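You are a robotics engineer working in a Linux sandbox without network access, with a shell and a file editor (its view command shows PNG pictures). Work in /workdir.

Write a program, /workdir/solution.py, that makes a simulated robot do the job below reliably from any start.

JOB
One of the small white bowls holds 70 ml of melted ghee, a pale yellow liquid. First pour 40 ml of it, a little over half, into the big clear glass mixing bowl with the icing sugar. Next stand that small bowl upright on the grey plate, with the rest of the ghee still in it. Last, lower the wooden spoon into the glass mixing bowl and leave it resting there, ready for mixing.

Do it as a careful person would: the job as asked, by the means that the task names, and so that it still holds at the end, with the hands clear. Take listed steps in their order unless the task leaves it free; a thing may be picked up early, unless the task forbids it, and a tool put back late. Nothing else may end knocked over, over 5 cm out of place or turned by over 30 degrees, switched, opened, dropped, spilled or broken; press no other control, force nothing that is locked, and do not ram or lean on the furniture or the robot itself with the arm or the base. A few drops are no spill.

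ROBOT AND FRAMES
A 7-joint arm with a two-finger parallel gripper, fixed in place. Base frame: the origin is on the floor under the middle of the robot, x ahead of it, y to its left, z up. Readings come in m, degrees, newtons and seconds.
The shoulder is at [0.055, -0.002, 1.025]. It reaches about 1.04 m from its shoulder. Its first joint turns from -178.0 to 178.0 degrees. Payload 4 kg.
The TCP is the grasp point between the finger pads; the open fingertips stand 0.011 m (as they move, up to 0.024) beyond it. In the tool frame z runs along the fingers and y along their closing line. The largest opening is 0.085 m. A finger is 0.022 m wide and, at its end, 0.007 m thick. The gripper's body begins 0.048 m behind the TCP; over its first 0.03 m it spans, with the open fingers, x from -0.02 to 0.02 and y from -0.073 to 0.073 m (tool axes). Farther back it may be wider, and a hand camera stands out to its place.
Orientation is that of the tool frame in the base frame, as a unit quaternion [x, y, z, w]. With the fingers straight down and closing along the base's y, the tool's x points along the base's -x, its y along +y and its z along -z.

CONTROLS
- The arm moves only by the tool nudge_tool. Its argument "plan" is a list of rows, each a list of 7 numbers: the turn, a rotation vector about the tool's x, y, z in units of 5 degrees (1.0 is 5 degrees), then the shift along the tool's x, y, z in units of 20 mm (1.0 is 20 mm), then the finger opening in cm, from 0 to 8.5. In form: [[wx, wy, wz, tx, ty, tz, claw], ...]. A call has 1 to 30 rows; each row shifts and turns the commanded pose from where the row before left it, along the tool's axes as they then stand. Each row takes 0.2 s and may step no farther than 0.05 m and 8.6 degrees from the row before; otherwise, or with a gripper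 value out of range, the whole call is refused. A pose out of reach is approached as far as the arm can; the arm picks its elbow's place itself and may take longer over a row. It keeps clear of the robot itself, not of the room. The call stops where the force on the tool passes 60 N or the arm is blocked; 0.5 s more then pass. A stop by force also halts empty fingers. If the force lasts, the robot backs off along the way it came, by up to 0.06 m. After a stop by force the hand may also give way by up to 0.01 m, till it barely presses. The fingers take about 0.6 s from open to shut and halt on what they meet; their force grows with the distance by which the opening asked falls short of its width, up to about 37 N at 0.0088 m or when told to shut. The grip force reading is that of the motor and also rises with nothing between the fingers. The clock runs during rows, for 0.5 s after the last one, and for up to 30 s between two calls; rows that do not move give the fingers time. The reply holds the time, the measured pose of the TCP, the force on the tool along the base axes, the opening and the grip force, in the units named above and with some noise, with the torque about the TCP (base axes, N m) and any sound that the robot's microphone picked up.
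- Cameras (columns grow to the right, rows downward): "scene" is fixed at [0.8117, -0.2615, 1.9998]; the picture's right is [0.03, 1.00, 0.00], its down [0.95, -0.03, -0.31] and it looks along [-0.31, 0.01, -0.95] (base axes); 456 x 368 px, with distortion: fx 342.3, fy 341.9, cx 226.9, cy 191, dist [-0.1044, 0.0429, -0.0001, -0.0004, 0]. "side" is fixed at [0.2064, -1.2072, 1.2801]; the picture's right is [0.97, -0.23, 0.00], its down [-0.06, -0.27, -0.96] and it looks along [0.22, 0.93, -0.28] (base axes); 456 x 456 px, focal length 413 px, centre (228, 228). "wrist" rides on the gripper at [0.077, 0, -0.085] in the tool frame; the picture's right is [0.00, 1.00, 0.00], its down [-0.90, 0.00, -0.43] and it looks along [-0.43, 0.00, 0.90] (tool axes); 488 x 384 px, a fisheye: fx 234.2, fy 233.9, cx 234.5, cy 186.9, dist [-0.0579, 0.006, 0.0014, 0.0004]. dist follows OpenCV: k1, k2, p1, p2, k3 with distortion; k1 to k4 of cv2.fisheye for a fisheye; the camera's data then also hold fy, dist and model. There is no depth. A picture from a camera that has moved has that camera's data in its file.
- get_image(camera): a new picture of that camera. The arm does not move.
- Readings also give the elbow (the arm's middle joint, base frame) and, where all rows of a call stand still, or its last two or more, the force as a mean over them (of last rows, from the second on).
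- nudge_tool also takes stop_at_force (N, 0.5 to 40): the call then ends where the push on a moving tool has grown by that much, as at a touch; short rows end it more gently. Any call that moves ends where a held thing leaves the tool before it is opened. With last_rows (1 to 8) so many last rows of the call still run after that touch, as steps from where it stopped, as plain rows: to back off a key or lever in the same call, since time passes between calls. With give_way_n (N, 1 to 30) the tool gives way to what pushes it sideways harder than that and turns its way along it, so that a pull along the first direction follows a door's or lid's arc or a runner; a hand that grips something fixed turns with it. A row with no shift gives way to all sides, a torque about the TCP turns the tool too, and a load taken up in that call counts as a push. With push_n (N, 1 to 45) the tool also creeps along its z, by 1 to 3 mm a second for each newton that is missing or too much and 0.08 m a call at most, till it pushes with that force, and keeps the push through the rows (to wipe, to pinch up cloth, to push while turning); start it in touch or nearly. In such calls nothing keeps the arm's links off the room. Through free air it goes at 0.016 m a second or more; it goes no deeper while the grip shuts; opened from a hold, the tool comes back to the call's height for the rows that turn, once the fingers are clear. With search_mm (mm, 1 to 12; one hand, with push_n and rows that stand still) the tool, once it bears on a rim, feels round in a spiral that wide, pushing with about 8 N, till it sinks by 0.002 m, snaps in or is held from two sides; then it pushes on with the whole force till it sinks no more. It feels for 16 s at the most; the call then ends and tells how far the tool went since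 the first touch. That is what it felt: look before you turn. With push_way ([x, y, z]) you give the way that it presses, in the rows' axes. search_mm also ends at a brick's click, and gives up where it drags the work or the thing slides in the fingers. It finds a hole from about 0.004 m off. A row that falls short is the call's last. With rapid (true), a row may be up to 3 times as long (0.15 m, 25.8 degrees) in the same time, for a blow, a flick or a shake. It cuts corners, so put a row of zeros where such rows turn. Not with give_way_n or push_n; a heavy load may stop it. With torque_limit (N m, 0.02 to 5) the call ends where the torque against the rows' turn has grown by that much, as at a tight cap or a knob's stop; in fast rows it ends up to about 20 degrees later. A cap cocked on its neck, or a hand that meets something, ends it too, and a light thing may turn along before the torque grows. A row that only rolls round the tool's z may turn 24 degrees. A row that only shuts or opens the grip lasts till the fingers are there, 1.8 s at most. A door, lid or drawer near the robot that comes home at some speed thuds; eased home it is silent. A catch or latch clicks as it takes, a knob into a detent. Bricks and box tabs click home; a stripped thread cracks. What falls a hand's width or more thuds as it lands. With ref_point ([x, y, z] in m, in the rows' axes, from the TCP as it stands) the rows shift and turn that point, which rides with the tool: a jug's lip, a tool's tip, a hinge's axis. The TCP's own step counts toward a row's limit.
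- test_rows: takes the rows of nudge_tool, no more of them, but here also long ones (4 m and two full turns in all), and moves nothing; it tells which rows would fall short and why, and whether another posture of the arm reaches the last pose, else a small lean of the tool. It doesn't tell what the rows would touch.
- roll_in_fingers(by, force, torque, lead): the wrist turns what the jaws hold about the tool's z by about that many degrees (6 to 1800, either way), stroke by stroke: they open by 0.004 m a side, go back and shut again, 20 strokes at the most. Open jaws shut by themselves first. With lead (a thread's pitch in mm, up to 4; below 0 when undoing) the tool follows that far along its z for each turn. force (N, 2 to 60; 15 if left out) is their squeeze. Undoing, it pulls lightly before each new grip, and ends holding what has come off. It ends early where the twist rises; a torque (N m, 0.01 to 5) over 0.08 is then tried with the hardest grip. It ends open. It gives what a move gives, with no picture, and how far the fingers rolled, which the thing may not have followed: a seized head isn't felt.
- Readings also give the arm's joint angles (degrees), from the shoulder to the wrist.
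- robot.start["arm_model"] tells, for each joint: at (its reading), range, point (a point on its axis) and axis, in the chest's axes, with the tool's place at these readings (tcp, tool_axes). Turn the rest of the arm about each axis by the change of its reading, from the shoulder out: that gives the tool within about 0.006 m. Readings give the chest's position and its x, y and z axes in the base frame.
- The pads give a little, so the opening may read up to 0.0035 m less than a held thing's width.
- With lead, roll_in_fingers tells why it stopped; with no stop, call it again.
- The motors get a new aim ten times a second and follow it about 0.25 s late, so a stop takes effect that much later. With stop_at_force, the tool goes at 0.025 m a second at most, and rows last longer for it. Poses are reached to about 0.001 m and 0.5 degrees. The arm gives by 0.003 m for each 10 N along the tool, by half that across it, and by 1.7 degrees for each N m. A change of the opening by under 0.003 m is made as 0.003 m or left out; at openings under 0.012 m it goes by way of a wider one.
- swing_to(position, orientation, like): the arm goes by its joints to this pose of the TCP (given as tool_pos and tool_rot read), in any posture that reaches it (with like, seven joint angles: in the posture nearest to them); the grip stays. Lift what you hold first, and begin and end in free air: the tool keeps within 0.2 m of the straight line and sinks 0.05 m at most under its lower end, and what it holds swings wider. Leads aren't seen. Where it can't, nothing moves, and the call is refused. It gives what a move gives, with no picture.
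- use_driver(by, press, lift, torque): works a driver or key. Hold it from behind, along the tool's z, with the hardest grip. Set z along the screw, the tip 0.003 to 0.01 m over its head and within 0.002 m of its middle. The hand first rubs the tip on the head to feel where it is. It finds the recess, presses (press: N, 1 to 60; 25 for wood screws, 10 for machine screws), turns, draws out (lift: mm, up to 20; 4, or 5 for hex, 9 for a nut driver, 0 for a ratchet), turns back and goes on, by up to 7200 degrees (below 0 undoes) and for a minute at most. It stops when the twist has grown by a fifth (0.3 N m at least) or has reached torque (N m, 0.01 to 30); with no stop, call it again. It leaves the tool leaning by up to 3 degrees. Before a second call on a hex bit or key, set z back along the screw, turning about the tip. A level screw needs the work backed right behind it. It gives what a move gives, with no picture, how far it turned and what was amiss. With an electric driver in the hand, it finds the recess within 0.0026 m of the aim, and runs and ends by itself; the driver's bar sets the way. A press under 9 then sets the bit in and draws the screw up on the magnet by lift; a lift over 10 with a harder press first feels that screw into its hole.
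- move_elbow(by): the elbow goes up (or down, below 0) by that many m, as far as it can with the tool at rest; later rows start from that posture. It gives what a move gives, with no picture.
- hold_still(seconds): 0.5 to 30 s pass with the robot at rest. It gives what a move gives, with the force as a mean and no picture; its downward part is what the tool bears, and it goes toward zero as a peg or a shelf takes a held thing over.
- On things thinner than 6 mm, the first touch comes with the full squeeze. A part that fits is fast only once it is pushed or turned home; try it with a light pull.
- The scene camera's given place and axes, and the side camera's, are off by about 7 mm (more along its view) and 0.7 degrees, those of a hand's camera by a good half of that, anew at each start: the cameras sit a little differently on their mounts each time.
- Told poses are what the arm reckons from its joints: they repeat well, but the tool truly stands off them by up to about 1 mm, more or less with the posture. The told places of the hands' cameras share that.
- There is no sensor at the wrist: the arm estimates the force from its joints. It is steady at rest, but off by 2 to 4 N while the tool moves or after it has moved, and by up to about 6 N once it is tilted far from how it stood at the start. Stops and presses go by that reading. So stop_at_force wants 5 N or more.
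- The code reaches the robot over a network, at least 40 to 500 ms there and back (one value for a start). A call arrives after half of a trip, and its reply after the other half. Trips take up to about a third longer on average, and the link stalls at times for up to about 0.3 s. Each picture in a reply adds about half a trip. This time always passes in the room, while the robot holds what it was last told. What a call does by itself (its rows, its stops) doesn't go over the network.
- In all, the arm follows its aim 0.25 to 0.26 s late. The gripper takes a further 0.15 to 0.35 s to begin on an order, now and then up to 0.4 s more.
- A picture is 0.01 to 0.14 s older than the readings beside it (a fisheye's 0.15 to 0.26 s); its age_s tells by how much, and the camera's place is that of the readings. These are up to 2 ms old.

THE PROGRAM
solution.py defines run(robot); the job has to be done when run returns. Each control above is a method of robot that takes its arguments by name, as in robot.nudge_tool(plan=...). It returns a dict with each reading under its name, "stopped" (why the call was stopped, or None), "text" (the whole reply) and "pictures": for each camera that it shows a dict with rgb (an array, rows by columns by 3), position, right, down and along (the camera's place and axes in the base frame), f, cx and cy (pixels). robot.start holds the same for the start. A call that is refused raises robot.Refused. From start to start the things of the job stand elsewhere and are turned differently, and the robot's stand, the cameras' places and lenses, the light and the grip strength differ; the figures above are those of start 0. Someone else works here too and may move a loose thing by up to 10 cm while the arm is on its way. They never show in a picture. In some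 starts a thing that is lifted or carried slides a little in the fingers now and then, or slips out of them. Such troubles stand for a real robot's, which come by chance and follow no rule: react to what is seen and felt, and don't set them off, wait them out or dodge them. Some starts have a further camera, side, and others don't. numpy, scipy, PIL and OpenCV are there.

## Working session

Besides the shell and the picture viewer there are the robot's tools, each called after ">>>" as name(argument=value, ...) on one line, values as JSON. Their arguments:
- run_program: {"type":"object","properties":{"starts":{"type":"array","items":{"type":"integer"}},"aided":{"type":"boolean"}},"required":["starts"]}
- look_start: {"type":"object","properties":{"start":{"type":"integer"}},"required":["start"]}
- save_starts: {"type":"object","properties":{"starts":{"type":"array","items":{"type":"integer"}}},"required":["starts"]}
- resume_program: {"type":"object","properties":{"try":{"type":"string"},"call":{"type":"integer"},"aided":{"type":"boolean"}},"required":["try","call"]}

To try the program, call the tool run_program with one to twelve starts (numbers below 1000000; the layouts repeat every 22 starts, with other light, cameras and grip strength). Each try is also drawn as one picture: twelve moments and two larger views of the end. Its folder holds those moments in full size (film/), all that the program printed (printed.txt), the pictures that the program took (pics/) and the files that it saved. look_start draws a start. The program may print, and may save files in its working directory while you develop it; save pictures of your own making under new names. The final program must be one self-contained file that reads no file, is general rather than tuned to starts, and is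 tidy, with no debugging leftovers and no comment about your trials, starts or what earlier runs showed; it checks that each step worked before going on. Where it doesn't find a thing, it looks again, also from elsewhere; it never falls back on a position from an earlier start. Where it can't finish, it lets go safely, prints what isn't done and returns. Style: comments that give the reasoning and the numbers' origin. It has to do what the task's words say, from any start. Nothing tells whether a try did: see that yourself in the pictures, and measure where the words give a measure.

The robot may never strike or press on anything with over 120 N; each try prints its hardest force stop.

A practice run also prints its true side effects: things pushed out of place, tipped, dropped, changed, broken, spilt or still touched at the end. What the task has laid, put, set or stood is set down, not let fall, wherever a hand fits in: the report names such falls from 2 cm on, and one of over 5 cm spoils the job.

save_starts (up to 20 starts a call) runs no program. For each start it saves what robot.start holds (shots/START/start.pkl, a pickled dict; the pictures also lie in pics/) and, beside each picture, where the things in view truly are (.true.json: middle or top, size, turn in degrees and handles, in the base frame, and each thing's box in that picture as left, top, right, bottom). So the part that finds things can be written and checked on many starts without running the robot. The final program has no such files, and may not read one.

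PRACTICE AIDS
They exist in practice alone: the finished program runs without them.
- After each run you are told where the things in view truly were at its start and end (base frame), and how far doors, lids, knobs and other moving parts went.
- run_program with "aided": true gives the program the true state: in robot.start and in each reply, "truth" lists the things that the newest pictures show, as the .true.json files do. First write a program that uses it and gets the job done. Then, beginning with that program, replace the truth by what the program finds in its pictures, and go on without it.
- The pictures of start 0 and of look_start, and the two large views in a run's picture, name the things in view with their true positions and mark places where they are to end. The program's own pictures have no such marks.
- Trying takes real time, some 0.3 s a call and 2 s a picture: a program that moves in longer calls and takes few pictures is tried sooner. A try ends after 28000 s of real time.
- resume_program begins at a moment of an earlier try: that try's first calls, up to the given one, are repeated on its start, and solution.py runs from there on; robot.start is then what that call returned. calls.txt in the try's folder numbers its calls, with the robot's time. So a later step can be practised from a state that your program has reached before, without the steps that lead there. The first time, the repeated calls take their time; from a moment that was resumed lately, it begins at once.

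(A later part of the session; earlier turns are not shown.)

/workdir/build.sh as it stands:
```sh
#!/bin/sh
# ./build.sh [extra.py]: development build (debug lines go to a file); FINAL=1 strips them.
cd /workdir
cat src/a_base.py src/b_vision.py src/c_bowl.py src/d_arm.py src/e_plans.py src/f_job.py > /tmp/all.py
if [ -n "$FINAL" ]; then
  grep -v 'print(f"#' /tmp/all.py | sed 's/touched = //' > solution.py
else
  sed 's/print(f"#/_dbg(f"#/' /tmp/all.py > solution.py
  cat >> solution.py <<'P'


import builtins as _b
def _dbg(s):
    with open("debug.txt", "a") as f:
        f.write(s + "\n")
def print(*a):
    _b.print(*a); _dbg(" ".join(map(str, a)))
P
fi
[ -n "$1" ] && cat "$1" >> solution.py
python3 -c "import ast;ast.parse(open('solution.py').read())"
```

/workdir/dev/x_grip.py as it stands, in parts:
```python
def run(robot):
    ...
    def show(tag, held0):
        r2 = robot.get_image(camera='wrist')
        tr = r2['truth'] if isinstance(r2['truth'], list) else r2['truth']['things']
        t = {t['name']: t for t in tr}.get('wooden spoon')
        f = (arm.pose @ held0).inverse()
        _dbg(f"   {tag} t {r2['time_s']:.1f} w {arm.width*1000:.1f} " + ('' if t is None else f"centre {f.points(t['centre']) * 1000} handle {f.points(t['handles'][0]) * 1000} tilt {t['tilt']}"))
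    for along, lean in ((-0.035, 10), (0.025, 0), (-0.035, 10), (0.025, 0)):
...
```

```bash
cd /workdir && cat src/f_job.py
```

```text
# ---------------------------------------------------------------- the job

# Doubts for fit_bowl: shift (3), turn (3), depth of the ghee. In the hand (tool axes) the
# bowl can only slide and turn in the plane of the pads, till it hangs by its rim and droops.
# Before the bowl is examined, the error of the hand camera's place adds to the doubt.
UNEXAMINED = [0.008, 0.008, 0.006, 0, 0, 0, 0.004]
STANDING = [0.006, 0.006, 0.003, 0, 0, 0, 0.004]
PINCHED = [0.004, 0, 0.005, 0, 5.0, 0, 0.004]
DROOPING = [0.008, 0.001, 0.010, 4.0, 9.0, 1.0, 0.004]
BOWL_SURE = 0.55        # score from which a fit is believed
LEAST_OVERLAP = 0.014   # with less of the wall between the pads, the bowl is gripped anew
POUR_TOLERANCE = 2.0    # ml; about as well as the level can be read
TOUCH = 6.0             # N; the force reading wanders by up to 4 N in a move
CREEP = 0.002           # per row; a stop comes 0.25 s late, which then adds 8 N at most
MOST_SETBACKS = 14      # each slip or moved thing costs one


class Cook:
    """The three steps. Each can be begun again after `recover`."""

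    def __init__(self, robot):
        self.arm = Arm(robot)
        self.scene = View(robot.start["pictures"]["scene"])     # the newest scene picture
        self.where = {}         # per thing, the pose in which it was last seen
        self.holding = None     # the thing in the hand,
        self.held = None        # its pose in the tool frame
        self.taken_from = None  # and its pose before it was lifted
        self.ml = 70.0          # ghee in the small bowl as last read; at first, as the job says
        self.ml_to_keep = None
        self.misread = 0.0      # how much too deep the ghee looks with the present grip

    # -- finding things

    def spot(self, thing, view, middle, half_span):
        content = (self.ml,) if thing == GHEE else ()
        pose, score = thing.find(view, middle, half_span, *content)
        print(f"#spot {thing.name} {score:.2f} {np.round(pose.p[:2] * 1000)}")
        if score >= thing.sure:
            self.where[thing] = pose
        return score >= thing.sure

    def search(self, thing):
        """With an empty hand: find the thing from afar."""
        worktop = (SHOULDER + 0.25 * X, 0.95)
        if thing not in self.where and self.spot(thing, self.scene, *worktop):
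            return
        # Look at its last place and then round the mixing bowl, which stands in the middle of
        # the work. The hand stays near the robot, off the walls, and each move also uncovers
        # something for the scene camera.
        ahead = bearing(outward(self.where.get(MIXING_BOWL, self.arm.pose).p))
        targets = [self.where[thing].p] if thing in self.where else []
        targets += [SHOULDER + r * heading(ahead + a) for r, a in ((0.7, 10), (0.45, 45), (0.45, -40), (0.3, 0))]
        for target in targets:
            with contextlib.suppress(Trouble):      # the robot's own mast may be in the way
                self.arm.swing(*viewpoint(at_height(target, COUNTER), 0.38))
            if self.spot(thing, self.arm.hand_view(), target, 0.45):
                return
            self.scene = self.arm.scene_view()
            if self.spot(thing, self.scene, *worktop):
                return
        raise Trouble(f"the {thing.name} was not found")

    def know(self, thing):
        if thing not in self.where:
            self.search(thing)

    def look_at(self, thing, distance):
        """With an empty hand: bring the thing's place up to date from nearby."""
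        self.know(thing)
        for _ in range(2):
            self.arm.swing(*viewpoint(self.where[thing].p, distance))
            view = self.arm.hand_view()
            if self.spot(thing, view, self.where[thing].p, NEARBY):
                return view
            self.search(thing)
        raise Trouble(f"the {thing.name} can't be made out from nearby")

    def glimpse(self, thing, view):
        """With a full hand: look for the thing near its last place, if need be from above."""
        before = self.where[thing]
        if self.spot(thing, view, before.p, NEARBY):
            return True
        found = self.spot(thing, self.arm.scene_view(), before.p, NEARBY)
        if apart(self.where[thing].p, before.p) < SCENE_ERROR:
            self.where[thing] = before
        return found

    def confirm(self, thing, view):
        if not self.glimpse(thing, view):
            del self.where[thing]
            raise Trouble(f"the {thing.name} is not where it was")

    # -- the small bowl

    def see_standing_bowl(self, view, expected):
        fit = fit_bowl(view, expected, depth_of(self.ml), expected, STANDING)
        print(f"#standing {fit.score:.2f} ml {ml_at(fit.depth):.1f} {np.round((fit.pose.p - expected.p) * 1000, 1)}")
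        if fit.score < BOWL_SURE:
            raise Trouble("the bowl of ghee does not stand where it should")
        return fit.pose

    def examine_bowl(self):
        """The standing bowl's place and content, to about 0.001 and 1 ml.

        The hand camera sits a few mm off its told place. That error turns with the hand and
        the bowl doesn't, so two pictures with the hand rolled either way tell the two apart.
        """
        foot = PLATE_WELL if self.bowl_is_on_plate() else COUNTER
        self.look_at(GHEE, 0.25)
        bowl = Pose(at_height(self.where[GHEE].p, foot + BOWL_HEIGHT))
        for _ in range(3):
            rows, sides, amounts = [], [], []
            for pose in viewpoint(bowl.p, 0.13, rolls=(-50, 50)):
                self.arm.follow([pose])
                view = self.arm.hand_view()
                fit = fit_bowl(view, bowl, depth_of(self.ml), bowl, UNEXAMINED)
                if fit.score < BOWL_SURE:
                    raise Trouble("the bowl of ghee can't be made out from nearby")
                rows.append(np.column_stack([X, Y, -view.R]))
                sides.append(fit.pose.p - bowl.p)
                amounts.append(ml_at(fit.depth))
            dx, dy, *shift = np.linalg.lstsq(np.vstack(rows), np.concatenate(sides), rcond=None)[0]
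            self.arm.camera_shift += shift
            bowl += [dx, dy, 0]
            print(f"#examine shift {self.arm.camera_shift * 1000} ml {amounts}")
            # A larger shift is checked: the bowl may have been moved between the two pictures.
            if np.linalg.norm(shift) < 0.007:
                self.where[GHEE], self.ml = bowl, np.mean(amounts)
                return
        raise Trouble("the pictures of the bowl of ghee disagree")

    def bowl_is_on_plate(self):
        return GHEE in self.where and PLATE in self.where and apart(self.where[GHEE].p, self.where[PLATE].p) < 0.035

    def take_bowl(self, next_place):
        self.examine_bowl()
        if self.ml_to_keep is None:
            self.ml_to_keep = self.ml - TO_POUR
        bowl = self.where[GHEE]
        # As deep as the fingers go without dipping into the ghee, and the wall stays straight.
        depth = min(depth_of(self.ml) - 0.001, 0.028)
        tool = plan_pinch(bowl, depth, self.where[MIXING_BOWL], next_place)
        self.arm.opening = PINCH_OPENING
        for height, step, touch in ((depth + 0.02, 0.03, None), (0, 0.01, TOUCH)):
            if self.arm.follow([tool + UP * height], step, touch=touch):
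                raise Trouble("the fingers met something beside the bowl")
            if apart(self.see_standing_bowl(self.arm.hand_view(), bowl).p, bowl.p) > 0.005:
                raise Trouble("the bowl of ghee was moved")
        self.arm.set_opening(0)
        if not 0.003 < self.arm.width < 0.010:      # the wall is 0.005 to 0.007 thick
            raise Trouble("the fingers missed the bowl's wall")
        self.holding, self.held, self.misread = GHEE, bowl_in_hand(tool, bowl), 0.0
        self.taken_from = self.bowl()
        # A little way first: over the neighbours, and low enough for a slip to do no harm.
        for goal in (self.bowl() + UP * 0.015, self.bowl() + UP * 0.06, lifted(self.bowl(), self.held)):
            self.move_bowl([goal], step=0.012)
            self.check_bowl()

    def bowl(self):
        return self.arm.pose @ self.held

    def move_bowl(self, path, step=0.02, turn_step=4.0, touch=None):
        """0.1 m and 20 degrees a second keep the ghee's swell well under the rim."""
        return self.arm.follow([drawn_in(pose @ self.held.inverse()) for pose in path], step, turn_step, touch)

    def check_bowl(self, least_overlap=LEAST_OVERLAP):
        """See how the bowl sits in the fingers. Returns the picture and the ghee's depth."""
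        if self.arm.width < 0.002:
            raise Trouble("the bowl slipped out of the fingers")
        view, depth = self.arm.hand_view(), depth_of(self.ml) + self.misread
        fit = fit_bowl(view, self.bowl(), depth, self.arm.pose, PINCHED)
        if fit.score < 0.85 or overlap(bowl_in_hand(self.arm.pose, fit.pose)) < 0.01:
            loose = fit_bowl(view, self.bowl(), depth, self.arm.pose, DROOPING)
            print(f"#loose {fit.score:.2f} {loose.score:.2f}")
            fit = loose if loose.score > fit.score + 0.05 else fit
        if fit.score < BOWL_SURE:
            raise Trouble("the bowl in the hand can't be made out")
        self.held = bowl_in_hand(self.arm.pose, fit.pose)
        print(f"#bowl overlap {overlap(self.held) * 1000:.1f} tilt {angle_between(fit.pose.R[:, 2], UP):.1f} ml {ml_at(fit.depth):.1f} score {fit.score:.2f} w {self.arm.width} {np.round(self.held.p * 1000, 1)}")
        if overlap(self.held) < least_overlap:
            raise Trouble("the bowl is sliding out of the fingers")
        view.hide(self.bowl().points(BOWL_BODY), margin=6)
        return view, fit.depth - self.misread

    def carry_bowl(self, goal):
        """In short legs, with a look at the grip between them."""
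        *stops, end = arc(self.bowl(), goal, 0.17)
        for stop in stops:
            self.move_bowl(arc(self.bowl(), stop, 0.02))
            # Going back for a new grip only pays while there is more to pour, or the way is shorter.
            turn_back = self.excess() > POUR_TOLERANCE or apart(stop.p, self.taken_from.p) < apart(stop.p, goal.p)
            self.check_bowl(LEAST_OVERLAP if turn_back else 0)
        self.move_bowl(arc(self.bowl(), end, 0.02))

    def lower_bowl(self, standing):
        """From a little over its place, down till it touches. Returns whether it is low enough."""
        self.move_bowl([standing + UP * 0.012], step=0.012)
        touched = self.move_bowl([standing + UP * -0.008], step=CREEP, touch=TOUCH)
        print(f"#set down {touched} gap {(self.bowl().p[2] - standing.p[2]) * 1000:.1f}")
        return self.bowl().p[2] < standing.p[2] + 0.007

    def release_bowl(self, standing):
        self.where[GHEE] = Pose(at_height(self.bowl().p, standing.p[2]))
        self.arm.set_opening(PINCH_OPENING)
        self.holding = None
        self.arm.follow([drawn_in(self.arm.pose + UP * 0.045)], step=0.015)

    def excess(self):
        return self.ml - self.ml_to_keep

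    def read_level(self):
        """Hold the bowl level and still. Returns the picture and the ghee's depth."""
        for _ in range(4):
            self.arm.wait(1.5)      # the ghee sways for about a second
            reading = self.check_bowl(0)
            if angle_between(self.bowl().R[:, 2], UP) < 2.5:
                return reading
            self.move_bowl([level(self.bowl().p, yaw_of(self.bowl()))])
        raise Trouble("the bowl does not stay level in the fingers")

    def settle_over_mixing_bowl(self):
        """Hold the bowl where it is poured from. Returns that pose and the ghee's depth."""
        depth = None
        for _ in range(6):
            ready = plan_pour(self.held, self.where[MIXING_BOWL])
            if ready is None:
                raise Trouble("with this grip the mixing bowl is out of reach")
            if depth is not None and apart(ready.p, self.bowl().p) < 0.02:
                self.move_bowl([ready])
                return ready, depth
            self.carry_bowl(ready)
            view, depth = self.read_level()
            self.confirm(MIXING_BOWL, view)
        raise Trouble("the bowl does not come to rest over the mixing bowl")

    def tip_bowl(self, ready, tilt):
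        """Briskly to just short of the brink, slowly on to the tilt, and back once it has run."""
        brink = min(tilt_to_keep(self.ml), tilt) - 6
        self.move_bowl([tipped(ready, t) for t in np.linspace(0, brink, 12)[1:]])
        self.move_bowl([tipped(ready, t) for t in np.linspace(brink, tilt, 14)[1:]])
        self.arm.wait(2.0)
        self.move_bowl([tipped(ready, t) for t in np.linspace(tilt, 0, 16)[1:]])

    def pour_ghee(self):
        self.know(MIXING_BOWL)
        for thing in (PLATE, MIXING_BOWL):      # now, for later the bowl in the hand hides much of them
            self.look_at(thing, 0.3)
        self.take_bowl(MIXING_BOWL)
        more_tilt = 0.0     # than the table says, as learnt from the last pour with this grip
        while self.excess() > POUR_TOLERANCE:
            if more_tilt > 10:
                raise Trouble("the ghee does not run as it should")
            ready, depth = self.settle_over_mixing_bowl()
            if overlap(self.held) < LEAST_OVERLAP:
                raise Trouble("the bowl is sliding out of the fingers")
            # In the hand only half of the shoreline shows, so only changes of its depth are used.
            self.misread += depth - depth_of(self.ml)
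            # Too much can't be taken back, so a long pour stops a sixth short.
            aim = self.ml_to_keep + (self.excess() / 6 if self.excess() > 12 else 0)
            tilt = tilt_to_keep(aim) + more_tilt
            self.tip_bowl(ready, tilt)
            self.ml = aim       # the next fit starts from this
            self.ml = ml_at(self.read_level()[1])
            print(f"#tilt {tilt:.1f} aim {aim:.1f} after {self.ml:.1f} misread {self.misread * 1000:.1f} keep {self.ml_to_keep:.1f}")
            more_tilt = tilt - tilt_to_keep(self.ml)
        print(f"Poured about {TO_POUR - self.excess():.0f} ml of ghee; {self.ml:.0f} ml are left.")

    def bring_bowl_to_plate(self):
        """Returns the bowl's pose on the plate, once it stands there, still in the fingers."""
        if overlap(self.held) < LEAST_OVERLAP + 0.002:      # the way is long, and a new grip can be deeper now
            raise Trouble("the bowl has slid too far for the way to the plate")
        for _ in range(5):
            standing = plan_stand(self.held, at_height(self.where[PLATE].p, PLATE_WELL + BOWL_HEIGHT))
            if standing is None:
                raise Trouble("with this grip the plate is out of reach")
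            if apart(self.bowl().p, standing.p) > 0.06:
                self.move_bowl([lifted(self.bowl(), self.held)])
                self.carry_bowl(lifted(standing, self.held))
                self.check_bowl(0)
            # From this low the plate shows round the bowl.
            self.move_bowl([standing + UP * 0.04], step=0.015)
            self.confirm(PLATE, self.check_bowl(0)[0])
            if apart(self.where[PLATE].p, standing.p) < 0.012:
                standing.p[:2] = self.where[PLATE].p[:2]
                low_enough = self.lower_bowl(standing)
                self.spot(PLATE, self.check_bowl(0)[0], standing.p, NEARBY)
                if low_enough and apart(self.where[PLATE].p, standing.p) < 0.015:
                    return standing
                self.move_bowl([self.bowl() + UP * 0.04], step=0.015)
        raise Trouble("the bowl does not come to stand in the middle of the plate")

    def stand_bowl_on_plate(self):
        if self.holding is None:
            self.look_at(PLATE, 0.3)
            self.look_at(GHEE, 0.25)
        if self.holding or not self.bowl_is_on_plate():
            if self.holding is None:
                self.take_bowl(PLATE)
            self.release_bowl(self.bring_bowl_to_plate())
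            self.arm.opening = 0.085
            self.arm.follow([drawn_in(Pose(at_height(self.arm.pose.p, 1.02), self.arm.pose.R))])
            view = self.arm.hand_view()
            self.where[GHEE] = self.see_standing_bowl(view, self.where[GHEE])
            view.hide(self.where[GHEE].points(BOWL_BODY))
            self.confirm(PLATE, view)
            if not self.bowl_is_on_plate():
                raise Trouble("the bowl is not in the middle of the plate")
        print("The small bowl stands on the plate.")

    # -- the spoon

    def see_lying_spoon(self, expected):
        """From just above it: the spoon's line is seen well, its ends only roughly."""
        model = SpoonModel(self.arm.hand_view())
        spoon, score = model.fit(expected, expected, [0.001, 0.005, 0, 0, 0, 1.5])
        print(f"#spoon lying {score:.2f} {apart(spoon.p, expected.p) * 1000:.1f} along {model.shift_along(spoon) * 1000:.0f}")
        if score < 0.35 or apart(spoon.p, expected.p) > 0.02 or abs(model.shift_along(spoon)) > 0.025:
            raise Trouble("the spoon is not where it was")
        return spoon

    def take_spoon(self):
        self.look_at(SPOON, 0.28)
        spoon = self.where[SPOON]
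        grip = plan_spoon_grip(spoon, self.where[MIXING_BOWL])
        self.arm.set_opening(grip.opening)
        self.arm.swing(spoon @ grip.tool + UP * 0.05)
        spoon = self.see_lying_spoon(spoon)
        tool = spoon @ grip.tool
        self.arm.follow([tool + UP * 0.02], step=0.02)
        self.arm.follow([tool], step=CREEP, touch=TOUCH)
        if self.arm.pose.p[2] > tool.p[2] + 0.004:
            raise Trouble("the fingers met something beside the spoon")
        self.see_lying_spoon(spoon)
        self.arm.set_opening(0)
        if not 0.008 < self.arm.width < 0.018:      # the handle is 0.012 thick
            raise Trouble("the fingers missed the spoon")
        self.holding, self.held, self.taken_from = SPOON, grip.held, tool @ grip.held
        self.arm.follow([drawn_in(tool + UP * 0.04)], step=0.015)

    def carry_spoon(self, spoon):
        """Up, and across till it is over this pose."""
        start, goal = (spoon_aloft(tool, self.held, SPOON_CARRY_HEIGHT)
                       for tool in (self.arm.pose, spoon @ self.held.inverse()))
        self.arm.follow([start], step=0.025)
        self.arm.glide(goal, np.vstack([self.held.points(SPOON_ENDS), HAND_BULK]))

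    def set_spoon_down(self, spoon):
        """Down till it bears. An end that touches first gives way, by turning in the fingers."""
        tool = spoon @ self.held.inverse()
        self.arm.follow([drawn_in(tool + UP * 0.02)], step=0.005, touch=TOUCH)
        if self.arm.pose.p[2] > tool.p[2] + 0.025:
            raise Trouble("something is in the way under the spoon")
        touched = self.arm.follow([drawn_in(tool + UP * -0.015)], step=CREEP, touch=TOUCH)
        print(f"#spoon down {touched} {np.round((self.arm.pose.p - tool.p) * 1000)} lean {np.degrees(np.arcsin(self.held.R[2, 0])):.0f}")
        self.arm.set_opening(SPOON_OPENING)
        self.holding = None
        self.arm.follow([self.arm.pose + self.arm.pose.R[:, 2] * -0.03], step=0.015)

    def fetch_spoon_nearer(self):
        """Lay it up to 0.15 toward the plate: between two things on the worktop there is worktop."""
        plate, spoon = self.where[PLATE].p, self.taken_from
        room = min(apart(p, plate) for p in (spoon.p, *spoon.points(SPOON_ENDS))) - PLATE_RADIUS - 0.04
        if room < 0.02:
            raise Trouble("no grip brings the spoon into the mixing bowl")
        nearer = spoon + min(room, 0.15) * unit(at_height(plate - spoon.p, 0))
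        self.arm.follow([drawn_in(nearer @ self.held.inverse() + UP * 0.04)], step=0.015)
        self.where[SPOON] = self.taken_from = nearer
        self.set_spoon_down(nearer)

    def bring_spoon_to_mixing_bowl(self):
        """Returns the pose in which it will rest, once it hangs over that."""
        for _ in range(4):
            mixing = self.where[MIXING_BOWL]
            rest = plan_rest(self.held, mixing)
            if rest is None:
                raise Trouble("with this grip the mixing bowl is out of reach")
            spoon = resting(mixing, rest.side, rest.roll)
            self.carry_spoon(spoon)
            self.arm.follow([spoon_aloft(spoon @ self.held.inverse(), self.held, SPOON_ENTRY_HEIGHT)], step=0.025)
            if self.arm.width < 0.006:
                raise Trouble("the spoon slipped out of the fingers")
            # Only a piece of the rim shows from here, so a small difference means nothing.
            self.glimpse(MIXING_BOWL, self.arm.hand_view())
            if apart(self.where[MIXING_BOWL].p, mixing.p) < 0.025:
                return spoon
        raise Trouble("the spoon does not come to rest over the mixing bowl")

    def spoon_is_in(self):
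        """With an empty hand: look for the spoon, leaning in the mixing bowl at any side."""
        self.arm.opening = 0.085
        model, mixing = SpoonModel(self.look_at(MIXING_BOWL, 0.3)), self.where[MIXING_BOWL]
        poses = [resting(mixing, side, 0) for side in range(0, 360, 2)]
        rough = poses[model.scores(np.array([p.p for p in poses]), np.array([p.R for p in poses])).argmax()]
        _, score = model.fit(rough, mixing, [0.012, 0.012, 0.003, 2, 2, 6])
        print(f"#spoon in {score:.2f}")
        return score >= SPOON.sure

    def lay_spoon_in(self):
        if not self.spoon_is_in():
            self.take_spoon()
            if plan_rest(self.held, self.where[MIXING_BOWL]) is None:
                self.fetch_spoon_nearer()
                self.take_spoon()
            self.set_spoon_down(self.bring_spoon_to_mixing_bowl())
            if not self.spoon_is_in():
                raise Trouble("the spoon is not seen in the mixing bowl")
        print("The spoon rests in the mixing bowl.")

    # -- when something goes wrong

    def recover(self):
        """Put back what is held, open the hand and raise it."""
        self.arm.wait(1.0)      # fingers that have lost their hold shut meanwhile
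        if self.arm.width < 0.002:
            self.holding = None
        if self.holding == GHEE:
            home = plan_stand(self.held, self.taken_from.p) or self.taken_from
            if apart(self.bowl().p, home.p) > 0.02:
                self.move_bowl([lifted(level(self.bowl().p, yaw_of(self.bowl())), self.held)])
                self.move_bowl(arc(self.bowl(), lifted(home, self.held), 0.02) + [home + UP * 0.06])
            if not self.lower_bowl(home):
                raise Trouble("something is in the way under the bowl")
            self.release_bowl(home)
        elif self.holding == SPOON:
            if apart((self.arm.pose @ self.held).p, self.taken_from.p) > 0.04:
                self.carry_spoon(self.taken_from)
            self.set_spoon_down(self.taken_from)
        self.arm.set_opening(max(self.arm.opening, PINCH_OPENING))
        self.arm.rise()
        self.arm.set_opening(0.085)


def run(robot):
    cook = Cook(robot)
    steps = [("pour 40 ml of ghee into the mixing bowl", cook.pour_ghee),
             ("stand the small bowl on the plate", cook.stand_bowl_on_plate),
             ("lay the spoon into the mixing bowl", cook.lay_spoon_in)]
    for setbacks in range(MOST_SETBACKS + 1):
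        try:
            if setbacks:
                cook.recover()
            while steps and setbacks < MOST_SETBACKS:
                steps[0][1]()
                del steps[0]
            break
        except (Trouble, robot.Refused) as trouble:
            print(f"Could not yet {steps[0][0]}: {trouble}.")
    for task, _ in steps:
        print(f"Not done: {task}.")
```

```bash
cd /workdir && sed -i "s/ t {r2\['time_s'\]:.1f} w / w /" dev/x_grip.py && grep -n "_dbg(f\"   {tag}" dev/x_grip.py && ./build.sh dev/x_grip.py && ls runs | tail -5
```

```text
13:        _dbg(f"   {tag} w {arm.width*1000:.1f} " + ('' if t is None else f"centre {f.points(t['centre']) * 1000} handle {f.points(t['handles'][0]) * 1000} tilt {t['tilt']}"))
032_start115
032_start119
032_start131
032_start202
032_start203
```

>>> run_program(starts=[112,115,119,131,203,211], aided=true)

```text
start 112: the program ran to its end; ended at 206 s after 124 calls; force stops 0; side effects: none; picture: runs/033_start112/film.png
truly, at the start (base frame, m): small bowl middle [0.803, -0.169, 0.888], turned 108.0 degrees; mixing bowl middle [0.663, -0.5, 0.919], turned -12.0 degrees; side plate middle [0.326, -0.144, 0.87], turned 89.0 degrees; wooden spoon middle [0.306, -0.521, 0.868], turned -138.0 degrees; dish of chopped pistachios middle [0.55, -0.05, 0.875], turned -90.0 degrees; pinch bowl middle [0.613, -0.261, 0.881], turned -90.0 degrees
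truly, at the end (base frame, m): small bowl middle [0.803, -0.169, 0.888], turned 108.0 degrees; mixing bowl middle [0.663, -0.5, 0.919], turned -12.0 degrees; side plate middle [0.326, -0.144, 0.87], turned 89.0 degrees; wooden spoon middle [0.324, -0.599, 0.868], turned -138.0 degrees; spatula middle [0.58, -0.735, 0.864], turned -8.0 degrees
truly, parts that move: kitchen scale tare button slides from 0 (shut) to 2 (open) mm: -0 at the start, -0 to -0 on the way, -0 at the end

start 115: the program ran to its end; ended at 250 s after 175 calls; force stops 0; side effects: none; picture: runs/033_start115/film.png
truly, at the start (base frame, m): small bowl middle [0.81, 0.21, 0.888], turned 173.0 degrees; mixing bowl middle [0.854, -0.129, 0.919], turned -97.0 degrees; side plate middle [0.309, 0.208, 0.87], turned -154.0 degrees; wooden spoon middle [0.249, -0.354, 0.868], turned 76.0 degrees
truly, at the end (base frame, m): small bowl middle [0.81, 0.21, 0.888], turned 173.0 degrees; mixing bowl middle [0.854, -0.129, 0.919], turned -97.0 degrees; side plate middle [0.309, 0.208, 0.87], turned -154.0 degrees; wooden spoon middle [0.248, -0.35, 0.868], turned 76.0 degrees; spatula middle [0.58, -0.335, 0.864], turned -8.0 degrees; teaspoon middle [0.59, -0.395, 0.867], turned -5.0 degrees
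truly, parts that move: kitchen scale tare button slides from 0 (shut) to 2 (open) mm: -0 at the start, -0 to -0 on the way, -0 at the end

start 119: the program ran to its end; ended at 113 s after 73 calls; force stops 0; side effects: wooden spoon was let fall 3 cm into its place; picture: runs/033_start119/film.png
truly, at the start (base frame, m): small bowl middle [0.799, -0.165, 0.888], turned -78.0 degrees; mixing bowl middle [0.757, -0.452, 0.919], turned 95.0 degrees; side plate middle [0.299, -0.159, 0.87], turned -148.0 degrees; wooden spoon middle [0.406, -0.538, 0.868], turned 89.0 degrees; pinch bowl middle [0.613, -0.211, 0.881], turned -90.0 degrees; dish of chopped pistachios middle [0.55, 0.0, 0.875], turned -90.0 degrees; fluted ramekin middle [0.687, -0.18, 0.879], turned -90.0 degrees
truly, at the end (base frame, m): small bowl middle [0.799, -0.165, 0.888], turned -78.0 degrees; mixing bowl middle [0.757, -0.452, 0.919], turned 95.0 degrees; side plate middle [0.299, -0.159, 0.87], turned -148.0 degrees; wooden spoon middle [0.413, -0.544, 0.868], turned 91.0 degrees; spatula middle [0.58, -0.685, 0.864], turned -8.0 degrees; place mat middle [0.71, -0.416, 0.861], its own corners [[0.47, -0.249, 0.862], [0.47, -0.582, 0.862], [0.95, -0.582, 0.862], [0.95, -0.249, 0.862]], 100% lying open; teaspoon middle [0.59, -0.745, 0.867], turned -5.0 degrees; pinch bowl middle [0.613, -0.211, 0.881], turned -90.0 degrees
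truly, parts that move: kitchen scale tare button slides from 0 (shut) to 2 (open) mm: -0 at the start, -0 to -0 on the way, -0 at the end

start 131: the program ran to its end; ended at 231 s after 183 calls; force stops 0; side effects: none; picture: runs/033_start131/film.png
truly, at the start (base frame, m): small bowl middle [0.793, -0.17, 0.888], turned -9.0 degrees; mixing bowl middle [0.652, -0.483, 0.919], turned -177.0 degrees; side plate middle [0.271, -0.018, 0.87], turned -82.0 degrees; wooden spoon middle [0.304, -0.557, 0.868], turned -134.0 degrees
truly, at the end (base frame, m): small bowl middle [0.793, -0.17, 0.888], turned -9.0 degrees; mixing bowl middle [0.652, -0.483, 0.919], turned -177.0 degrees; side plate middle [0.271, -0.018, 0.87], turned -82.0 degrees; wooden spoon middle [0.299, -0.551, 0.868], turned -137.0 degrees; spatula middle [0.58, -0.685, 0.864], turned -8.0 degrees; teaspoon middle [0.59, -0.745, 0.867], turned -5.0 degrees
truly, parts that move: kitchen scale tare button slides from 0 (shut) to 2 (open) mm: -0 at the start, -0 to -0 on the way, -0 at the end; utensil drawer slides from 0 (shut) to 340 (open) mm: 0 at the start, 0 to 0 on the way, 0 at the end

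start 203: the program ran to its end; ended at 240 s after 149 calls; force stops 0; side effects: none; picture: runs/033_start203/film.png
truly, at the start (base frame, m): small bowl middle [0.81, 0.21, 0.888], turned 173.0 degrees; mixing bowl middle [0.854, -0.129, 0.919], turned -97.0 degrees; side plate middle [0.309, 0.208, 0.87], turned -154.0 degrees; wooden spoon middle [0.249, -0.354, 0.868], turned 76.0 degrees; pinch bowl middle [0.613, 0.139, 0.881], turned -90.0 degrees
truly, at the end (base frame, m): small bowl middle [0.81, 0.21, 0.888], turned 173.0 degrees; mixing bowl middle [0.854, -0.129, 0.919], turned -97.0 degrees; side plate middle [0.309, 0.208, 0.87], turned -154.0 degrees; wooden spoon middle [0.257, -0.356, 0.868], turned 76.0 degrees; spatula middle [0.58, -0.335, 0.864], turned -8.0 degrees; linen drawer middle [0.413, -0.47, 0.742], slid to 0.0 (shut 0.0, open 0.34); teaspoon middle [0.59, -0.395, 0.867], turned -5.0 degrees
truly, parts that move: kitchen scale tare button slides from 0 (shut) to 2 (open) mm: -0 at the start, -0 to -0 on the way, -0 at the end; utensil drawer slides from 0 (shut) to 340 (open) mm: 0 at the start, 0 to 0 on the way, 0 at the end; linen drawer slides from 0 (shut) to 340 (open) mm: 0 at the start, 0 to 0 on the way, 0 at the end

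start 211: the program ran to its end; ended at 36 s after 23 calls; force stops 0; side effects: none; picture: runs/033_start211/film.png
truly, at the start (base frame, m): small bowl middle [0.845, -0.212, 0.888], turned 71.0 degrees; mixing bowl middle [0.731, -0.438, 0.919], turned 89.0 degrees; side plate middle [0.322, -0.351, 0.87], turned -24.0 degrees; wooden spoon middle [0.273, -0.686, 0.868], turned 90.0 degrees
truly, at the end (base frame, m): small bowl middle [0.845, -0.212, 0.888], turned 71.0 degrees; mixing bowl middle [0.731, -0.438, 0.919], turned 89.0 degrees; side plate middle [0.322, -0.351, 0.87], turned -24.0 degrees; wooden spoon middle [0.273, -0.686, 0.868], turned 90.0 degrees
truly, parts that move: kitchen scale tare button slides from 0 (shut) to 2 (open) mm: -0 at the start, -0 to -0 on the way, -0 at the end
```

```bash
cd /workdir && for s in 112 115 119 131 203; do echo == $s; grep -v '^#' runs/033_start$s/debug.txt | cut -c1-130; done
```

```text
== 112
--- along -0.035 lean 10
   shut w 12.0 centre [ 6.6 -0.6  0.1] handle [-53.6  -0.   -2. ] tilt 1
   up w 12.0 centre [ 6.  -0.2 -0.1] handle [-53.6   0.5  -1.3] tilt 1
   move w 12.0 centre [ 5.8 -0.9 -0.1] handle [-53.7   0.4  -1.8] tilt 1
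   move w 12.0 centre [ 5.7 -0.2  0.1] handle [-53.8  -0.4  -1. ] tilt 1
   move w 12.0 centre [ 6.2 -0.2 -0.3] handle [-53.3   0.6  -1.6] tilt 2
   move w 12.0 centre [ 5.5 -0.7 -0.4] handle [-53.3  -0.2  -1.1] tilt 1
   move w 12.0 centre [ 5.9 -0.7 -0.6] handle [-54.3  -0.3  -1.9] tilt 1
   move w 11.5 centre [ 5.  -0.7 -1.5] handle [-53.8  -0.2   0.7] tilt 6
   move w 11.5 centre [ 5.1 -0.8 -2.9] handle [-54.5   0.3   0.2] tilt 6
   move w 11.5 centre [ 5.3 -0.8 -2.3] handle [-53.5  -0.4   0.9] tilt 6
   move w 11.5 centre [ 5.4  0.1 -2.5] handle [-54.1  -0.4   0.3] tilt 6
   move w 11.5 centre [ 5.4 -0.  -1.9] handle [-54.1  -0.6  -0.1] tilt 6
   move w 11.5 centre [ 5.7 -0.3 -3.4] handle [-53.7  -0.4  -0.2] tilt 6
   move w 11.5 centre [ 5.2 -0.5 -2.5] handle [-54.3  -0.5   0. ] tilt 6
   trouble the spoon is not where it was 0.0355
--- along -0.035 lean 10
   shut w 12.0 centre [ 7.6 -1.2 -0.2] handle [-51.9  -0.   -1.9] tilt 0
   trouble stopped in row 3: the held thing left the tool; the commanded pose is now the measured one 0.0
--- along 0.025 lean 0
   shut w 11.2 centre [ 4.1 -0.1  0.2] handle [-56.1   0.3  -1.8] tilt 12
   up w 11.2 centre [3.2 0.5 0. ] handle [-55.6   1.   -1. ] tilt 12
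   move w 11.2 centre [ 4.3 -0.1  0.1] handle [-55.9   0.2  -1.8] tilt 10
   move w 11.2 centre [ 4.3 -0.1  0.4] handle [-56.    0.4  -1.6] tilt 11
   move w 11.2 centre [4.2 0.3 0.9] handle [-55.2  -0.   -0.1] tilt 10
   move w 11.2 centre [ 3.6 -0.1 -0.1] handle [-55.9  -0.3  -2. ] tilt 10
   move w 11.2 centre [ 3.8 -0.4 -0. ] handle [-55.    0.   -0.9] tilt 10
   move w 11.2 centre [ 3.5 -0.2 -0.7] handle [-56.   -0.6  -1.6] tilt 10
   move w 11.2 centre [ 3.7 -0.3 -0. ] handle [-55.1   0.1  -1.6] tilt 10
   move w 11.2 centre [ 4.2 -0.1  0.2] handle [-55.3  -0.4  -1. ] tilt 10
   move w 11.2 centre [ 3.9 -0.2 -0.7] handle [-55.5  -0.5  -1.6] tilt 10
   move w 11.2 centre [3.6 0.1 0.1] handle [-55.9  -0.1  -0.9] tilt 10
   move w 11.2 centre [ 4.3  0.2 -0.1] handle [-55.9   0.6  -1.2] tilt 10
   move w 11.2 centre [ 3.2 -0.4  0.2] handle [-55.6  -0.   -1.6] tilt 10
== 115
--- along -0.035 lean 10
   shut w 12.0 centre [ 2.1 -0.3  0.1] handle [-56.9   0.5  -1.8] tilt 0
   up w 12.0 centre [ 2.1 -0.3  0.3] handle [-56.8   0.5  -0.9] tilt 0
   move w 12.0 centre [ 2.5 -0.9  0.3] handle [-56.5  -0.   -1.9] tilt 0
   move w 12.0 centre [ 2.4 -0.5 -0.2] handle [-57.5   0.2  -1. ] tilt 0
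   move w 12.0 centre [ 1.7 -0.3  0.3] handle [-57.   -0.3  -1.5] tilt 0
   move w 12.0 centre [ 2.5 -0.6 -0.8] handle [-57.4  -0.3  -1.9] tilt 0
   move w 12.0 centre [ 2.   0.1 -0.3] handle [-57.7  -0.1  -1.5] tilt 0
   move w 12.0 centre [ 2.2 -0.4 -0.4] handle [-56.7   0.6  -2.2] tilt 0
   move w 12.0 centre [ 3.  -0.9  0.1] handle [-56.9  -0.2  -1.8] tilt 0
   move w 12.0 centre [ 2.  -0.8  0.2] handle [-57.   -0.3  -1. ] tilt 0
   move w 12.0 centre [ 2.6 -0.1  0.4] handle [-57.1  -0.3  -1.5] tilt 0
   move w 12.0 centre [ 2.4 -0.6  0.3] handle [-57.7   0.5  -0.9] tilt 0
   move w 12.0 centre [ 2.9 -0.9 -0.3] handle [-57.   -0.1  -1.4] tilt 0
   move w 12.0 centre [2.8 0.1 0. ] handle [-56.9  -0.2  -0.9] tilt 0
--- along 0.025 lean 0
   shut w 11.2 centre [1.6 0.3 0.4] handle [-58.1   0.2  -1.4] tilt 1
   up w 11.2 centre [ 1.3 -0.3 -0.1] handle [-57.7   0.8  -1.2] tilt 1
   move w 11.2 centre [ 1.8 -0.3  0.1] handle [-58.1   0.5  -1. ] tilt 1
   move w 11.2 centre [ 1.8 -0.1  0.7] handle [-58.1   0.8  -1.1] tilt 1
   move w 11.2 centre [ 1.6 -0.2 -0.1] handle [-58.3   0.7  -1.2] tilt 1
   move w 11.2 centre [1.9 0.4 0.4] handle [-57.8   0.1  -1.5] tilt 1
   move w 11.2 centre [ 2.  -0.4  0.4] handle [-57.9   0.3  -0.5] tilt 1
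   move w 11.2 centre [1.6 0.1 0.3] handle [-58.    0.5  -0.7] tilt 1
   move w 11.2 centre [1.5 0.2 0.1] handle [-58.2   0.1  -0.9] tilt 2
   move w 11.2 centre [1.1 0.  0.4] handle [-57.6   0.3  -1.4] tilt 2
   move w 11.2 centre [ 1.8  0.2 -0. ] handle [-57.9  -0.1  -1.1] tilt 2
   move w 11.2 centre [1.3 0.1 0.1] handle [-57.6   0.9  -0.9] tilt 2
   move w 11.2 centre [ 1.8 -0.2  0.3] handle [-57.8  -0.1  -1.8] tilt 2
   move w 11.2 centre [ 1.4 -0.8  0.2] handle [-57.6   0.5  -1.5] tilt 2
--- along -0.035 lean 10
   shut w 12.0 centre [ 2.6 -0.5  0.7] handle [-57.6   0.5  -0.7] tilt 0
   up w 12.0 centre [ 2.5 -0.8  1. ] handle [-56.5   0.   -1. ] tilt 0
   move w 12.0 centre [ 2.7 -0.6 -0.1] handle [-57.2  -0.1  -2.1] tilt 1
   move w 12.0 centre [ 2.6 -0.3  1. ] handle [-57.3   0.3  -0.9] tilt 1
   move w 12.0 centre [ 2.6 -0.8  0.7] handle [-57.4  -0.3  -1.2] tilt 0
   move w 12.0 centre [ 2.7 -0.7  0.9] handle [-57.2  -0.2  -0.9] tilt 1
   move w 12.0 centre [ 2.  -0.6  0.8] handle [-57.    0.1  -1.2] tilt 1
   move w 12.0 centre [ 1.9 -0.7  0.2] handle [-57.    0.1  -1. ] tilt 0
   move w 12.0 centre [ 2.8 -0.9 -0.1] handle [-57.3   0.4  -1.9] tilt 1
   move w 12.0 centre [ 2.6 -0.1  0.4] handle [-57.3   0.4  -1.6] tilt 0
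   move w 12.0 centre [ 2.7 -0.2  0.2] handle [-57.2   0.2  -1.8] tilt 1
   move w 12.0 centre [ 1.9 -0.4  0.3] handle [-57.    0.3  -1.6] tilt 1
   move w 12.0 centre [ 1.9 -0.4  0.1] handle [-57.    0.2  -1.2] tilt 1
   move w 12.0 centre [ 2.  -0.7  0. ] handle [-56.9  -0.1  -1. ] tilt 1
--- along 0.025 lean 0
   shut w 11.2 centre [2.8 0.3 0.1] handle [-57.1   1.   -2. ] tilt 4
   up w 11.2 centre [ 2.7 -0.7  0.1] handle [-56.3   0.1  -2. ] tilt 4
   move w 11.2 centre [ 2.7 -0.4 -0.4] handle [-56.   -0.1  -1.6] tilt 4
   move w 11.2 centre [ 2.9 -0.2 -0.2] handle [-57.1   0.3  -1.1] tilt 4
   move w 10.8 centre [ 3.2 -0.6 -0.1] handle [-56.7  -0.   -1. ] tilt 4
   move w 10.8 centre [ 3.1 -0.4 -0.1] handle [-56.8   0.7  -1.2] tilt 4
   move w 10.8 centre [3.5 0.5 0.1] handle [-56.2   0.1  -2. ] tilt 4
   move w 10.8 centre [ 3.3 -0.5 -0.4] handle [-56.6   0.1  -1.5] tilt 4
   move w 10.8 centre [ 3.5 -0.  -0.4] handle [-56.4   0.5  -1.3] tilt 4
   move w 10.8 centre [ 2.4 -0.  -0.4] handle [-56.3   0.4  -1.5] tilt 4
   move w 10.8 centre [ 3.6 -0.1 -0.1] handle [-56.3   0.5  -2.2] tilt 4
   move w 10.8 centre [ 2.8 -0.3  0.3] handle [-56.1   0.5  -1.7] tilt 4
   move w 10.8 centre [ 2.7 -0.3  0.4] handle [-56.    0.   -1.2] tilt 4
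   move w 10.8 centre [ 3.1  0.2 -0.2] handle [-56.6  -0.1  -1.6] tilt 4
== 119
--- along 0.025 lean 0
   shut w 11.2 centre [ 1.4 -0.   0.8] handle [-57.7   0.3  -1.1] tilt 2
   up w 11.2 centre [1.6 0.6 0.1] handle [-58.4   0.4  -1. ] tilt 2
   move w 11.2 centre [1.8 0.1 0.5] handle [-58.2   0.5  -0.6] tilt 2
   move w 11.2 centre [ 0.9 -0.   1.3] handle [-58.1   0.3  -0.6] tilt 3
   move w 11.2 centre [1.8 0.1 0.3] handle [-58.2   1.   -0.8] tilt 2
   move w 11.2 centre [1.  0.5 0.2] handle [-58.    0.8  -0.8] tilt 2
   move w 11.2 centre [1.9 0.1 1.6] handle [-58.1   0.4  -0.4] tilt 2
   move w 11.2 centre [ 1.  -0.1  1.4] handle [-58.1   0.6  -0.5] tilt 3
   move w 11.2 centre [ 2.  -0.3  0.1] handle [-58.   1.  -1.] tilt 2
   move w 11.2 centre [1.6 0.4 1.1] handle [-58.4   0.7   0.2] tilt 2
   move w 11.2 centre [2.  0.6 0.8] handle [-58.    0.9  -0.3] tilt 2
   move w 11.2 centre [ 1.2 -0.   1.2] handle [-57.9   1.   -0.7] tilt 3
   trouble stopped in row 6: the held thing left the tool; the commanded pose is now the measured one 0.0
--- along 0.025 lean 0
   shut w 11.2 centre [1.7 0.3 0.6] handle [-57.3  -0.1  -1.5] tilt 2
   up w 11.2 centre [ -0.9  -3.1 -29.9] handle [-59.9  -2.8 -28. ] tilt 7
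   trouble stopped in row 1: the held thing left the tool; the commanded pose is now the measured one 0.0
== 131
--- along -0.035 lean 10
   shut w 11.9 centre [ 8.3 -0.2  0.7] handle [-51.1  -0.5  -1.4] tilt 2
   up w 11.9 centre [ 8.2 -0.1 -0.1] handle [-50.5   0.2  -1. ] tilt 2
   move w 11.9 centre [8.4 0.1 0.5] handle [-51.    0.2  -1.6] tilt 2
   move w 11.9 centre [ 8.9 -0.4 -0.1] handle [-51.2  -0.2  -1.3] tilt 2
   move w 11.9 centre [ 8.6 -0.3  0.4] handle [-50.8  -0.2  -1.3] tilt 2
   move w 11.9 centre [ 8.6 -0.9 -0.2] handle [-50.8   0.1  -1.5] tilt 2
   move w 11.9 centre [7.6 0.  0.6] handle [-51.1   0.3  -1.5] tilt 2
   move w 11.9 centre [8.4 0.  0.5] handle [-51.    0.   -1.3] tilt 2
   move w 11.9 centre [8.4 0.1 0.1] handle [-51.   -0.3  -1. ] tilt 2
   move w 11.9 centre [ 8.1 -0.2  0.1] handle [-50.6   0.5  -1. ] tilt 2
   move w 11.9 centre [ 8.4  0.1 -0.4] handle [-51.    0.1  -1.5] tilt 2
   move w 11.9 centre [ 8.7 -0.3  0.6] handle [-50.7   0.6  -1.6] tilt 2
   move w 11.9 centre [ 7.9 -0.4  0.5] handle [-50.8   0.3  -1.3] tilt 2
   move w 11.9 centre [ 8.7 -0.1  0.5] handle [-50.7  -0.3  -0.4] tilt 2
--- along 0.025 lean 0
   shut w 11.2 centre [ 8.3 -0.7  0.4] handle [-51.1  -0.2  -1.6] tilt 1
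   up w 11.2 centre [ 8.4 -0.   0.3] handle [-51.    0.4  -0.9] tilt 2
   move w 11.2 centre [ 7.9 -0.4  0.8] handle [-51.5   0.1  -1.3] tilt 2
   move w 11.2 centre [8.2 0.2 0.6] handle [-51.2   0.3  -1.2] tilt 2
   move w 11.2 centre [ 8.3 -0.3  0.3] handle [-51.1  -0.2  -1.5] tilt 2
   move w 11.2 centre [ 8.  -0.1  0.7] handle [-51.4   0.4  -0.5] tilt 2
   move w 11.2 centre [ 8.5 -0.2  0.6] handle [-51.6  -0.3  -0.6] tilt 2
   move w 11.2 centre [ 8.7 -0.1  0.3] handle [-51.4  -0.3  -1.5] tilt 1
   move w 11.2 centre [ 8.3 -0.5  0.4] handle [-51.2  -0.4  -0.4] tilt 2
   move w 11.2 centre [ 8.2 -0.2 -0.1] handle [-51.2   0.4  -1.3] tilt 2
   move w 11.2 centre [ 7.5 -0.3 -0. ] handle [-51.3   0.5  -0.8] tilt 2
   move w 11.2 centre [ 8.3  0.2 -0. ] handle [-51.9   0.1  -0.9] tilt 2
   move w 11.2 centre [8.7 0.  0.7] handle [-51.4  -0.1  -0.7] tilt 2
   move w 11.2 centre [ 8.4 -0.1  0.5] handle [-51.    0.   -0.4] tilt 2
--- along -0.035 lean 10
   shut w 11.9 centre [ 7.8 -0.2  0.8] handle [-52.3   0.3  -0.4] tilt 1
   up w 11.9 centre [ 7.3 -0.3  0.5] handle [-52.1  -0.4  -0.7] tilt 1
   move w 11.9 centre [ 7.  -0.2  0.9] handle [-52.4  -0.4  -0.3] tilt 1
   move w 11.9 centre [ 7.1 -0.4  0.5] handle [-51.6   0.2  -1.3] tilt 1
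   move w 11.9 centre [7.5 0.  0.4] handle [-51.9  -0.1  -1.4] tilt 1
   move w 11.9 centre [ 7.7 -0.4  0.5] handle [-51.7  -0.3  -0.6] tilt 1
   move w 11.9 centre [ 7.4 -0.2  0.1] handle [-51.3   0.3  -1. ] tilt 1
   move w 11.9 centre [ 7.7 -0.6  1.3] handle [-51.8   0.5  -0.8] tilt 1
   move w 11.9 centre [ 7.1 -0.9 -0.3] handle [-52.3   0.2  -1.1] tilt 0
   move w 11.9 centre [7.3 0.  0.8] handle [-52.1   0.2  -1. ] tilt 1
   move w 11.9 centre [ 7.  -0.9  1. ] handle [-51.7  -0.3  -1.3] tilt 1
   move w 11.9 centre [ 7.8 -0.7  0.3] handle [-52.3  -0.2  -0.8] tilt 0
   move w 11.9 centre [ 7.7 -0.8  0.5] handle [-51.7   0.3  -1.6] tilt 1
   move w 11.9 centre [ 7.9 -0.4  1.1] handle [-52.3   0.   -1. ] tilt 1
--- along 0.025 lean 0
   shut w 11.2 centre [ 6.8 -0.   0.5] handle [-53.4   0.2  -1.3] tilt 1
   up w 11.2 centre [ 6.3 -0.5  0.8] handle [-53.2   0.4  -0.3] tilt 2
   move w 11.2 centre [ 6.7 -0.2  0.3] handle [-53.4  -0.   -0.8] tilt 2
   move w 11.2 centre [ 6.4 -0.3  0.9] handle [-53.1   0.6  -1.2] tilt 2
   move w 11.2 centre [ 6.  -0.6  0.1] handle [-53.5   0.3  -0.6] tilt 2
   move w 11.2 centre [ 5.8 -0.5  0.8] handle [-53.7   0.5  -0.3] tilt 2
   move w 11.2 centre [ 6.3 -0.1  0.2] handle [-53.1  -0.5  -0.9] tilt 2
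   move w 11.2 centre [ 5.9 -0.6  0.9] handle [-52.9  -0.3  -0.2] tilt 2
   move w 11.2 centre [ 6.3  0.2 -0.3] handle [-53.1   0.7  -1.4] tilt 2
   move w 11.2 centre [ 6.4 -0.8  0.7] handle [-53.1   0.1  -1. ] tilt 2
   move w 11.2 centre [ 6.2 -0.5  0.2] handle [-53.3   0.4  -0.9] tilt 2
   move w 11.2 centre [ 6.2 -0.5  0.4] handle [-53.2   0.3  -0.7] tilt 2
   move w 11.2 centre [ 6.1 -0.1 -0.1] handle [-52.7   0.1  -0.6] tilt 2
   move w 11.2 centre [ 6.8 -0.4  0.2] handle [-53.3  -0.3  -0.9] tilt 2
== 203
--- along -0.035 lean 10
   shut w 12.1 centre [ 3.7 -0.5  0.4] handle [-56.2   0.2  -1.1] tilt 2
   trouble stopped in row 3: the held thing left the tool; the commanded pose is now the measured one 0.0
--- along 0.025 lean 0
   shut w 11.3 centre [ 4.1 -0.1 -0.2] handle [-55.8   0.3  -2.3] tilt 2
   up w 11.3 centre [ 4.   0.3 -0.5] handle [-55.9   0.3  -1.6] tilt 2
   move w 11.3 centre [ 4.  -0.5  0.5] handle [-55.9  -0.1  -1.7] tilt 2
   move w 11.3 centre [ 3.7 -0.7 -0.1] handle [-55.5   0.5  -1.8] tilt 2
   move w 11.3 centre [ 3.9 -0.1 -0.9] handle [-56.   -0.1  -2.3] tilt 2
   move w 11.3 centre [ 4.4 -0.2 -0.5] handle [-55.8   0.7  -2.1] tilt 2
   move w 11.3 centre [ 3.6  0.3 -0.6] handle [-56.   -0.2  -1.7] tilt 2
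   move w 11.3 centre [ 3.9 -1.   0.2] handle [-55.3   0.2  -2. ] tilt 2
   move w 11.3 centre [ 3.7 -0.3 -0.6] handle [-55.3  -0.1  -2.3] tilt 2
   move w 11.3 centre [4.2 0.3 0.1] handle [-55.7   0.2  -1. ] tilt 2
   move w 11.3 centre [ 4.6 -0.7  0. ] handle [-55.4  -0.5  -2. ] tilt 3
   move w 11.3 centre [ 3.8 -0.8  0.2] handle [-55.2  -0.3  -1.8] tilt 3
   move w 11.3 centre [ 4.2 -0.1  0.3] handle [-55.7  -0.4  -1.6] tilt 2
   move w 11.3 centre [ 4.3 -0.4 -0.7] handle [-55.6  -0.2  -2.8] tilt 3
--- along -0.035 lean 10
   shut w 12.1 centre [ 4.9 -0.6  0.3] handle [-55.   -0.2  -0.9] tilt 2
   up w 12.1 centre [ 4.2 -1.1  0.9] handle [-54.7  -0.3  -1.2] tilt 2
   move w 12.1 centre [ 4.3 -0.6 -0.4] handle [-54.6   0.1  -1.3] tilt 2
   move w 12.1 centre [ 4.6 -0.4  0.6] handle [-55.3   0.1  -1.3] tilt 2
   move w 12.1 centre [ 4.3 -0.6 -0.4] handle [-54.7   0.1  -1.5] tilt 2
   move w 12.1 centre [ 4.7 -1.1  0.1] handle [-54.2  -0.3  -1. ] tilt 2
   move w 12.1 centre [ 4.1 -0.3  0.1] handle [-54.6  -0.1  -1.8] tilt 2
   move w 12.1 centre [ 4.6 -0.3  0.4] handle [-55.3   0.1  -1.3] tilt 2
   move w 12.1 centre [ 4.8 -0.9 -0.3] handle [-54.1  -0.3  -1.6] tilt 2
   move w 12.1 centre [ 4.2 -0.7  0.7] handle [-54.5  -0.5  -1.1] tilt 2
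   move w 12.1 centre [ 5.1 -0.3  0.5] handle [-54.9   0.2  -1.4] tilt 2
   move w 12.1 centre [ 4.1 -0.7  0.8] handle [-54.8  -0.1  -0.5] tilt 2
   move w 12.1 centre [ 4.4 -0.   0.5] handle [-54.6   0.6  -1.4] tilt 2
   move w 12.1 centre [ 4.3 -0.5  0.6] handle [-54.6   0.7  -1.3] tilt 2
--- along 0.025 lean 0
   shut w 11.3 centre [ 3.6 -0.4  0.1] handle [-56.3   0.3  -1.9] tilt 2
   up w 11.3 centre [ 3.  -0.2  0.7] handle [-56.    0.7  -1.2] tilt 2
   move w 11.3 centre [ 2.9 -0.1 -0.5] handle [-55.8  -0.2  -1.5] tilt 2
   move w 11.3 centre [3.7 0.1 0.3] handle [-56.2   0.3  -1.6] tilt 2
   move w 11.3 centre [ 2.8  0.2 -0.5] handle [-56.8  -0.2  -1.6] tilt 2
   move w 11.3 centre [ 3.7 -0.3 -0.2] handle [-56.2   0.3  -1.6] tilt 2
   move w 11.3 centre [ 3.2 -0.5 -0.1] handle [-55.5  -0.7  -1.1] tilt 2
   move w 10.9 centre [ 1.6 -0.1 -1.6] handle [-57.4   0.4  -2.5] tilt 6
   move w 10.9 centre [ 2.7 -0.4 -0.9] handle [-57.2   0.3  -2.8] tilt 6
   move w 10.9 centre [ 2.2 -0.7 -1.2] handle [-57.7  -0.4  -2.2] tilt 6
   move w 10.9 centre [ 1.6 -1.  -0.7] handle [-57.3  -0.3  -2.7] tilt 6
   move w 10.9 centre [ 1.6 -0.2 -1.6] handle [-57.3   0.5  -2.6] tilt 6
   move w 10.9 centre [ 1.8 -0.2 -1.2] handle [-58.1   0.7  -3.1] tilt 5
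   move w 10.9 centre [ 2.6 -0.4 -0.6] handle [-57.3   0.1  -1.7] tilt 5
```

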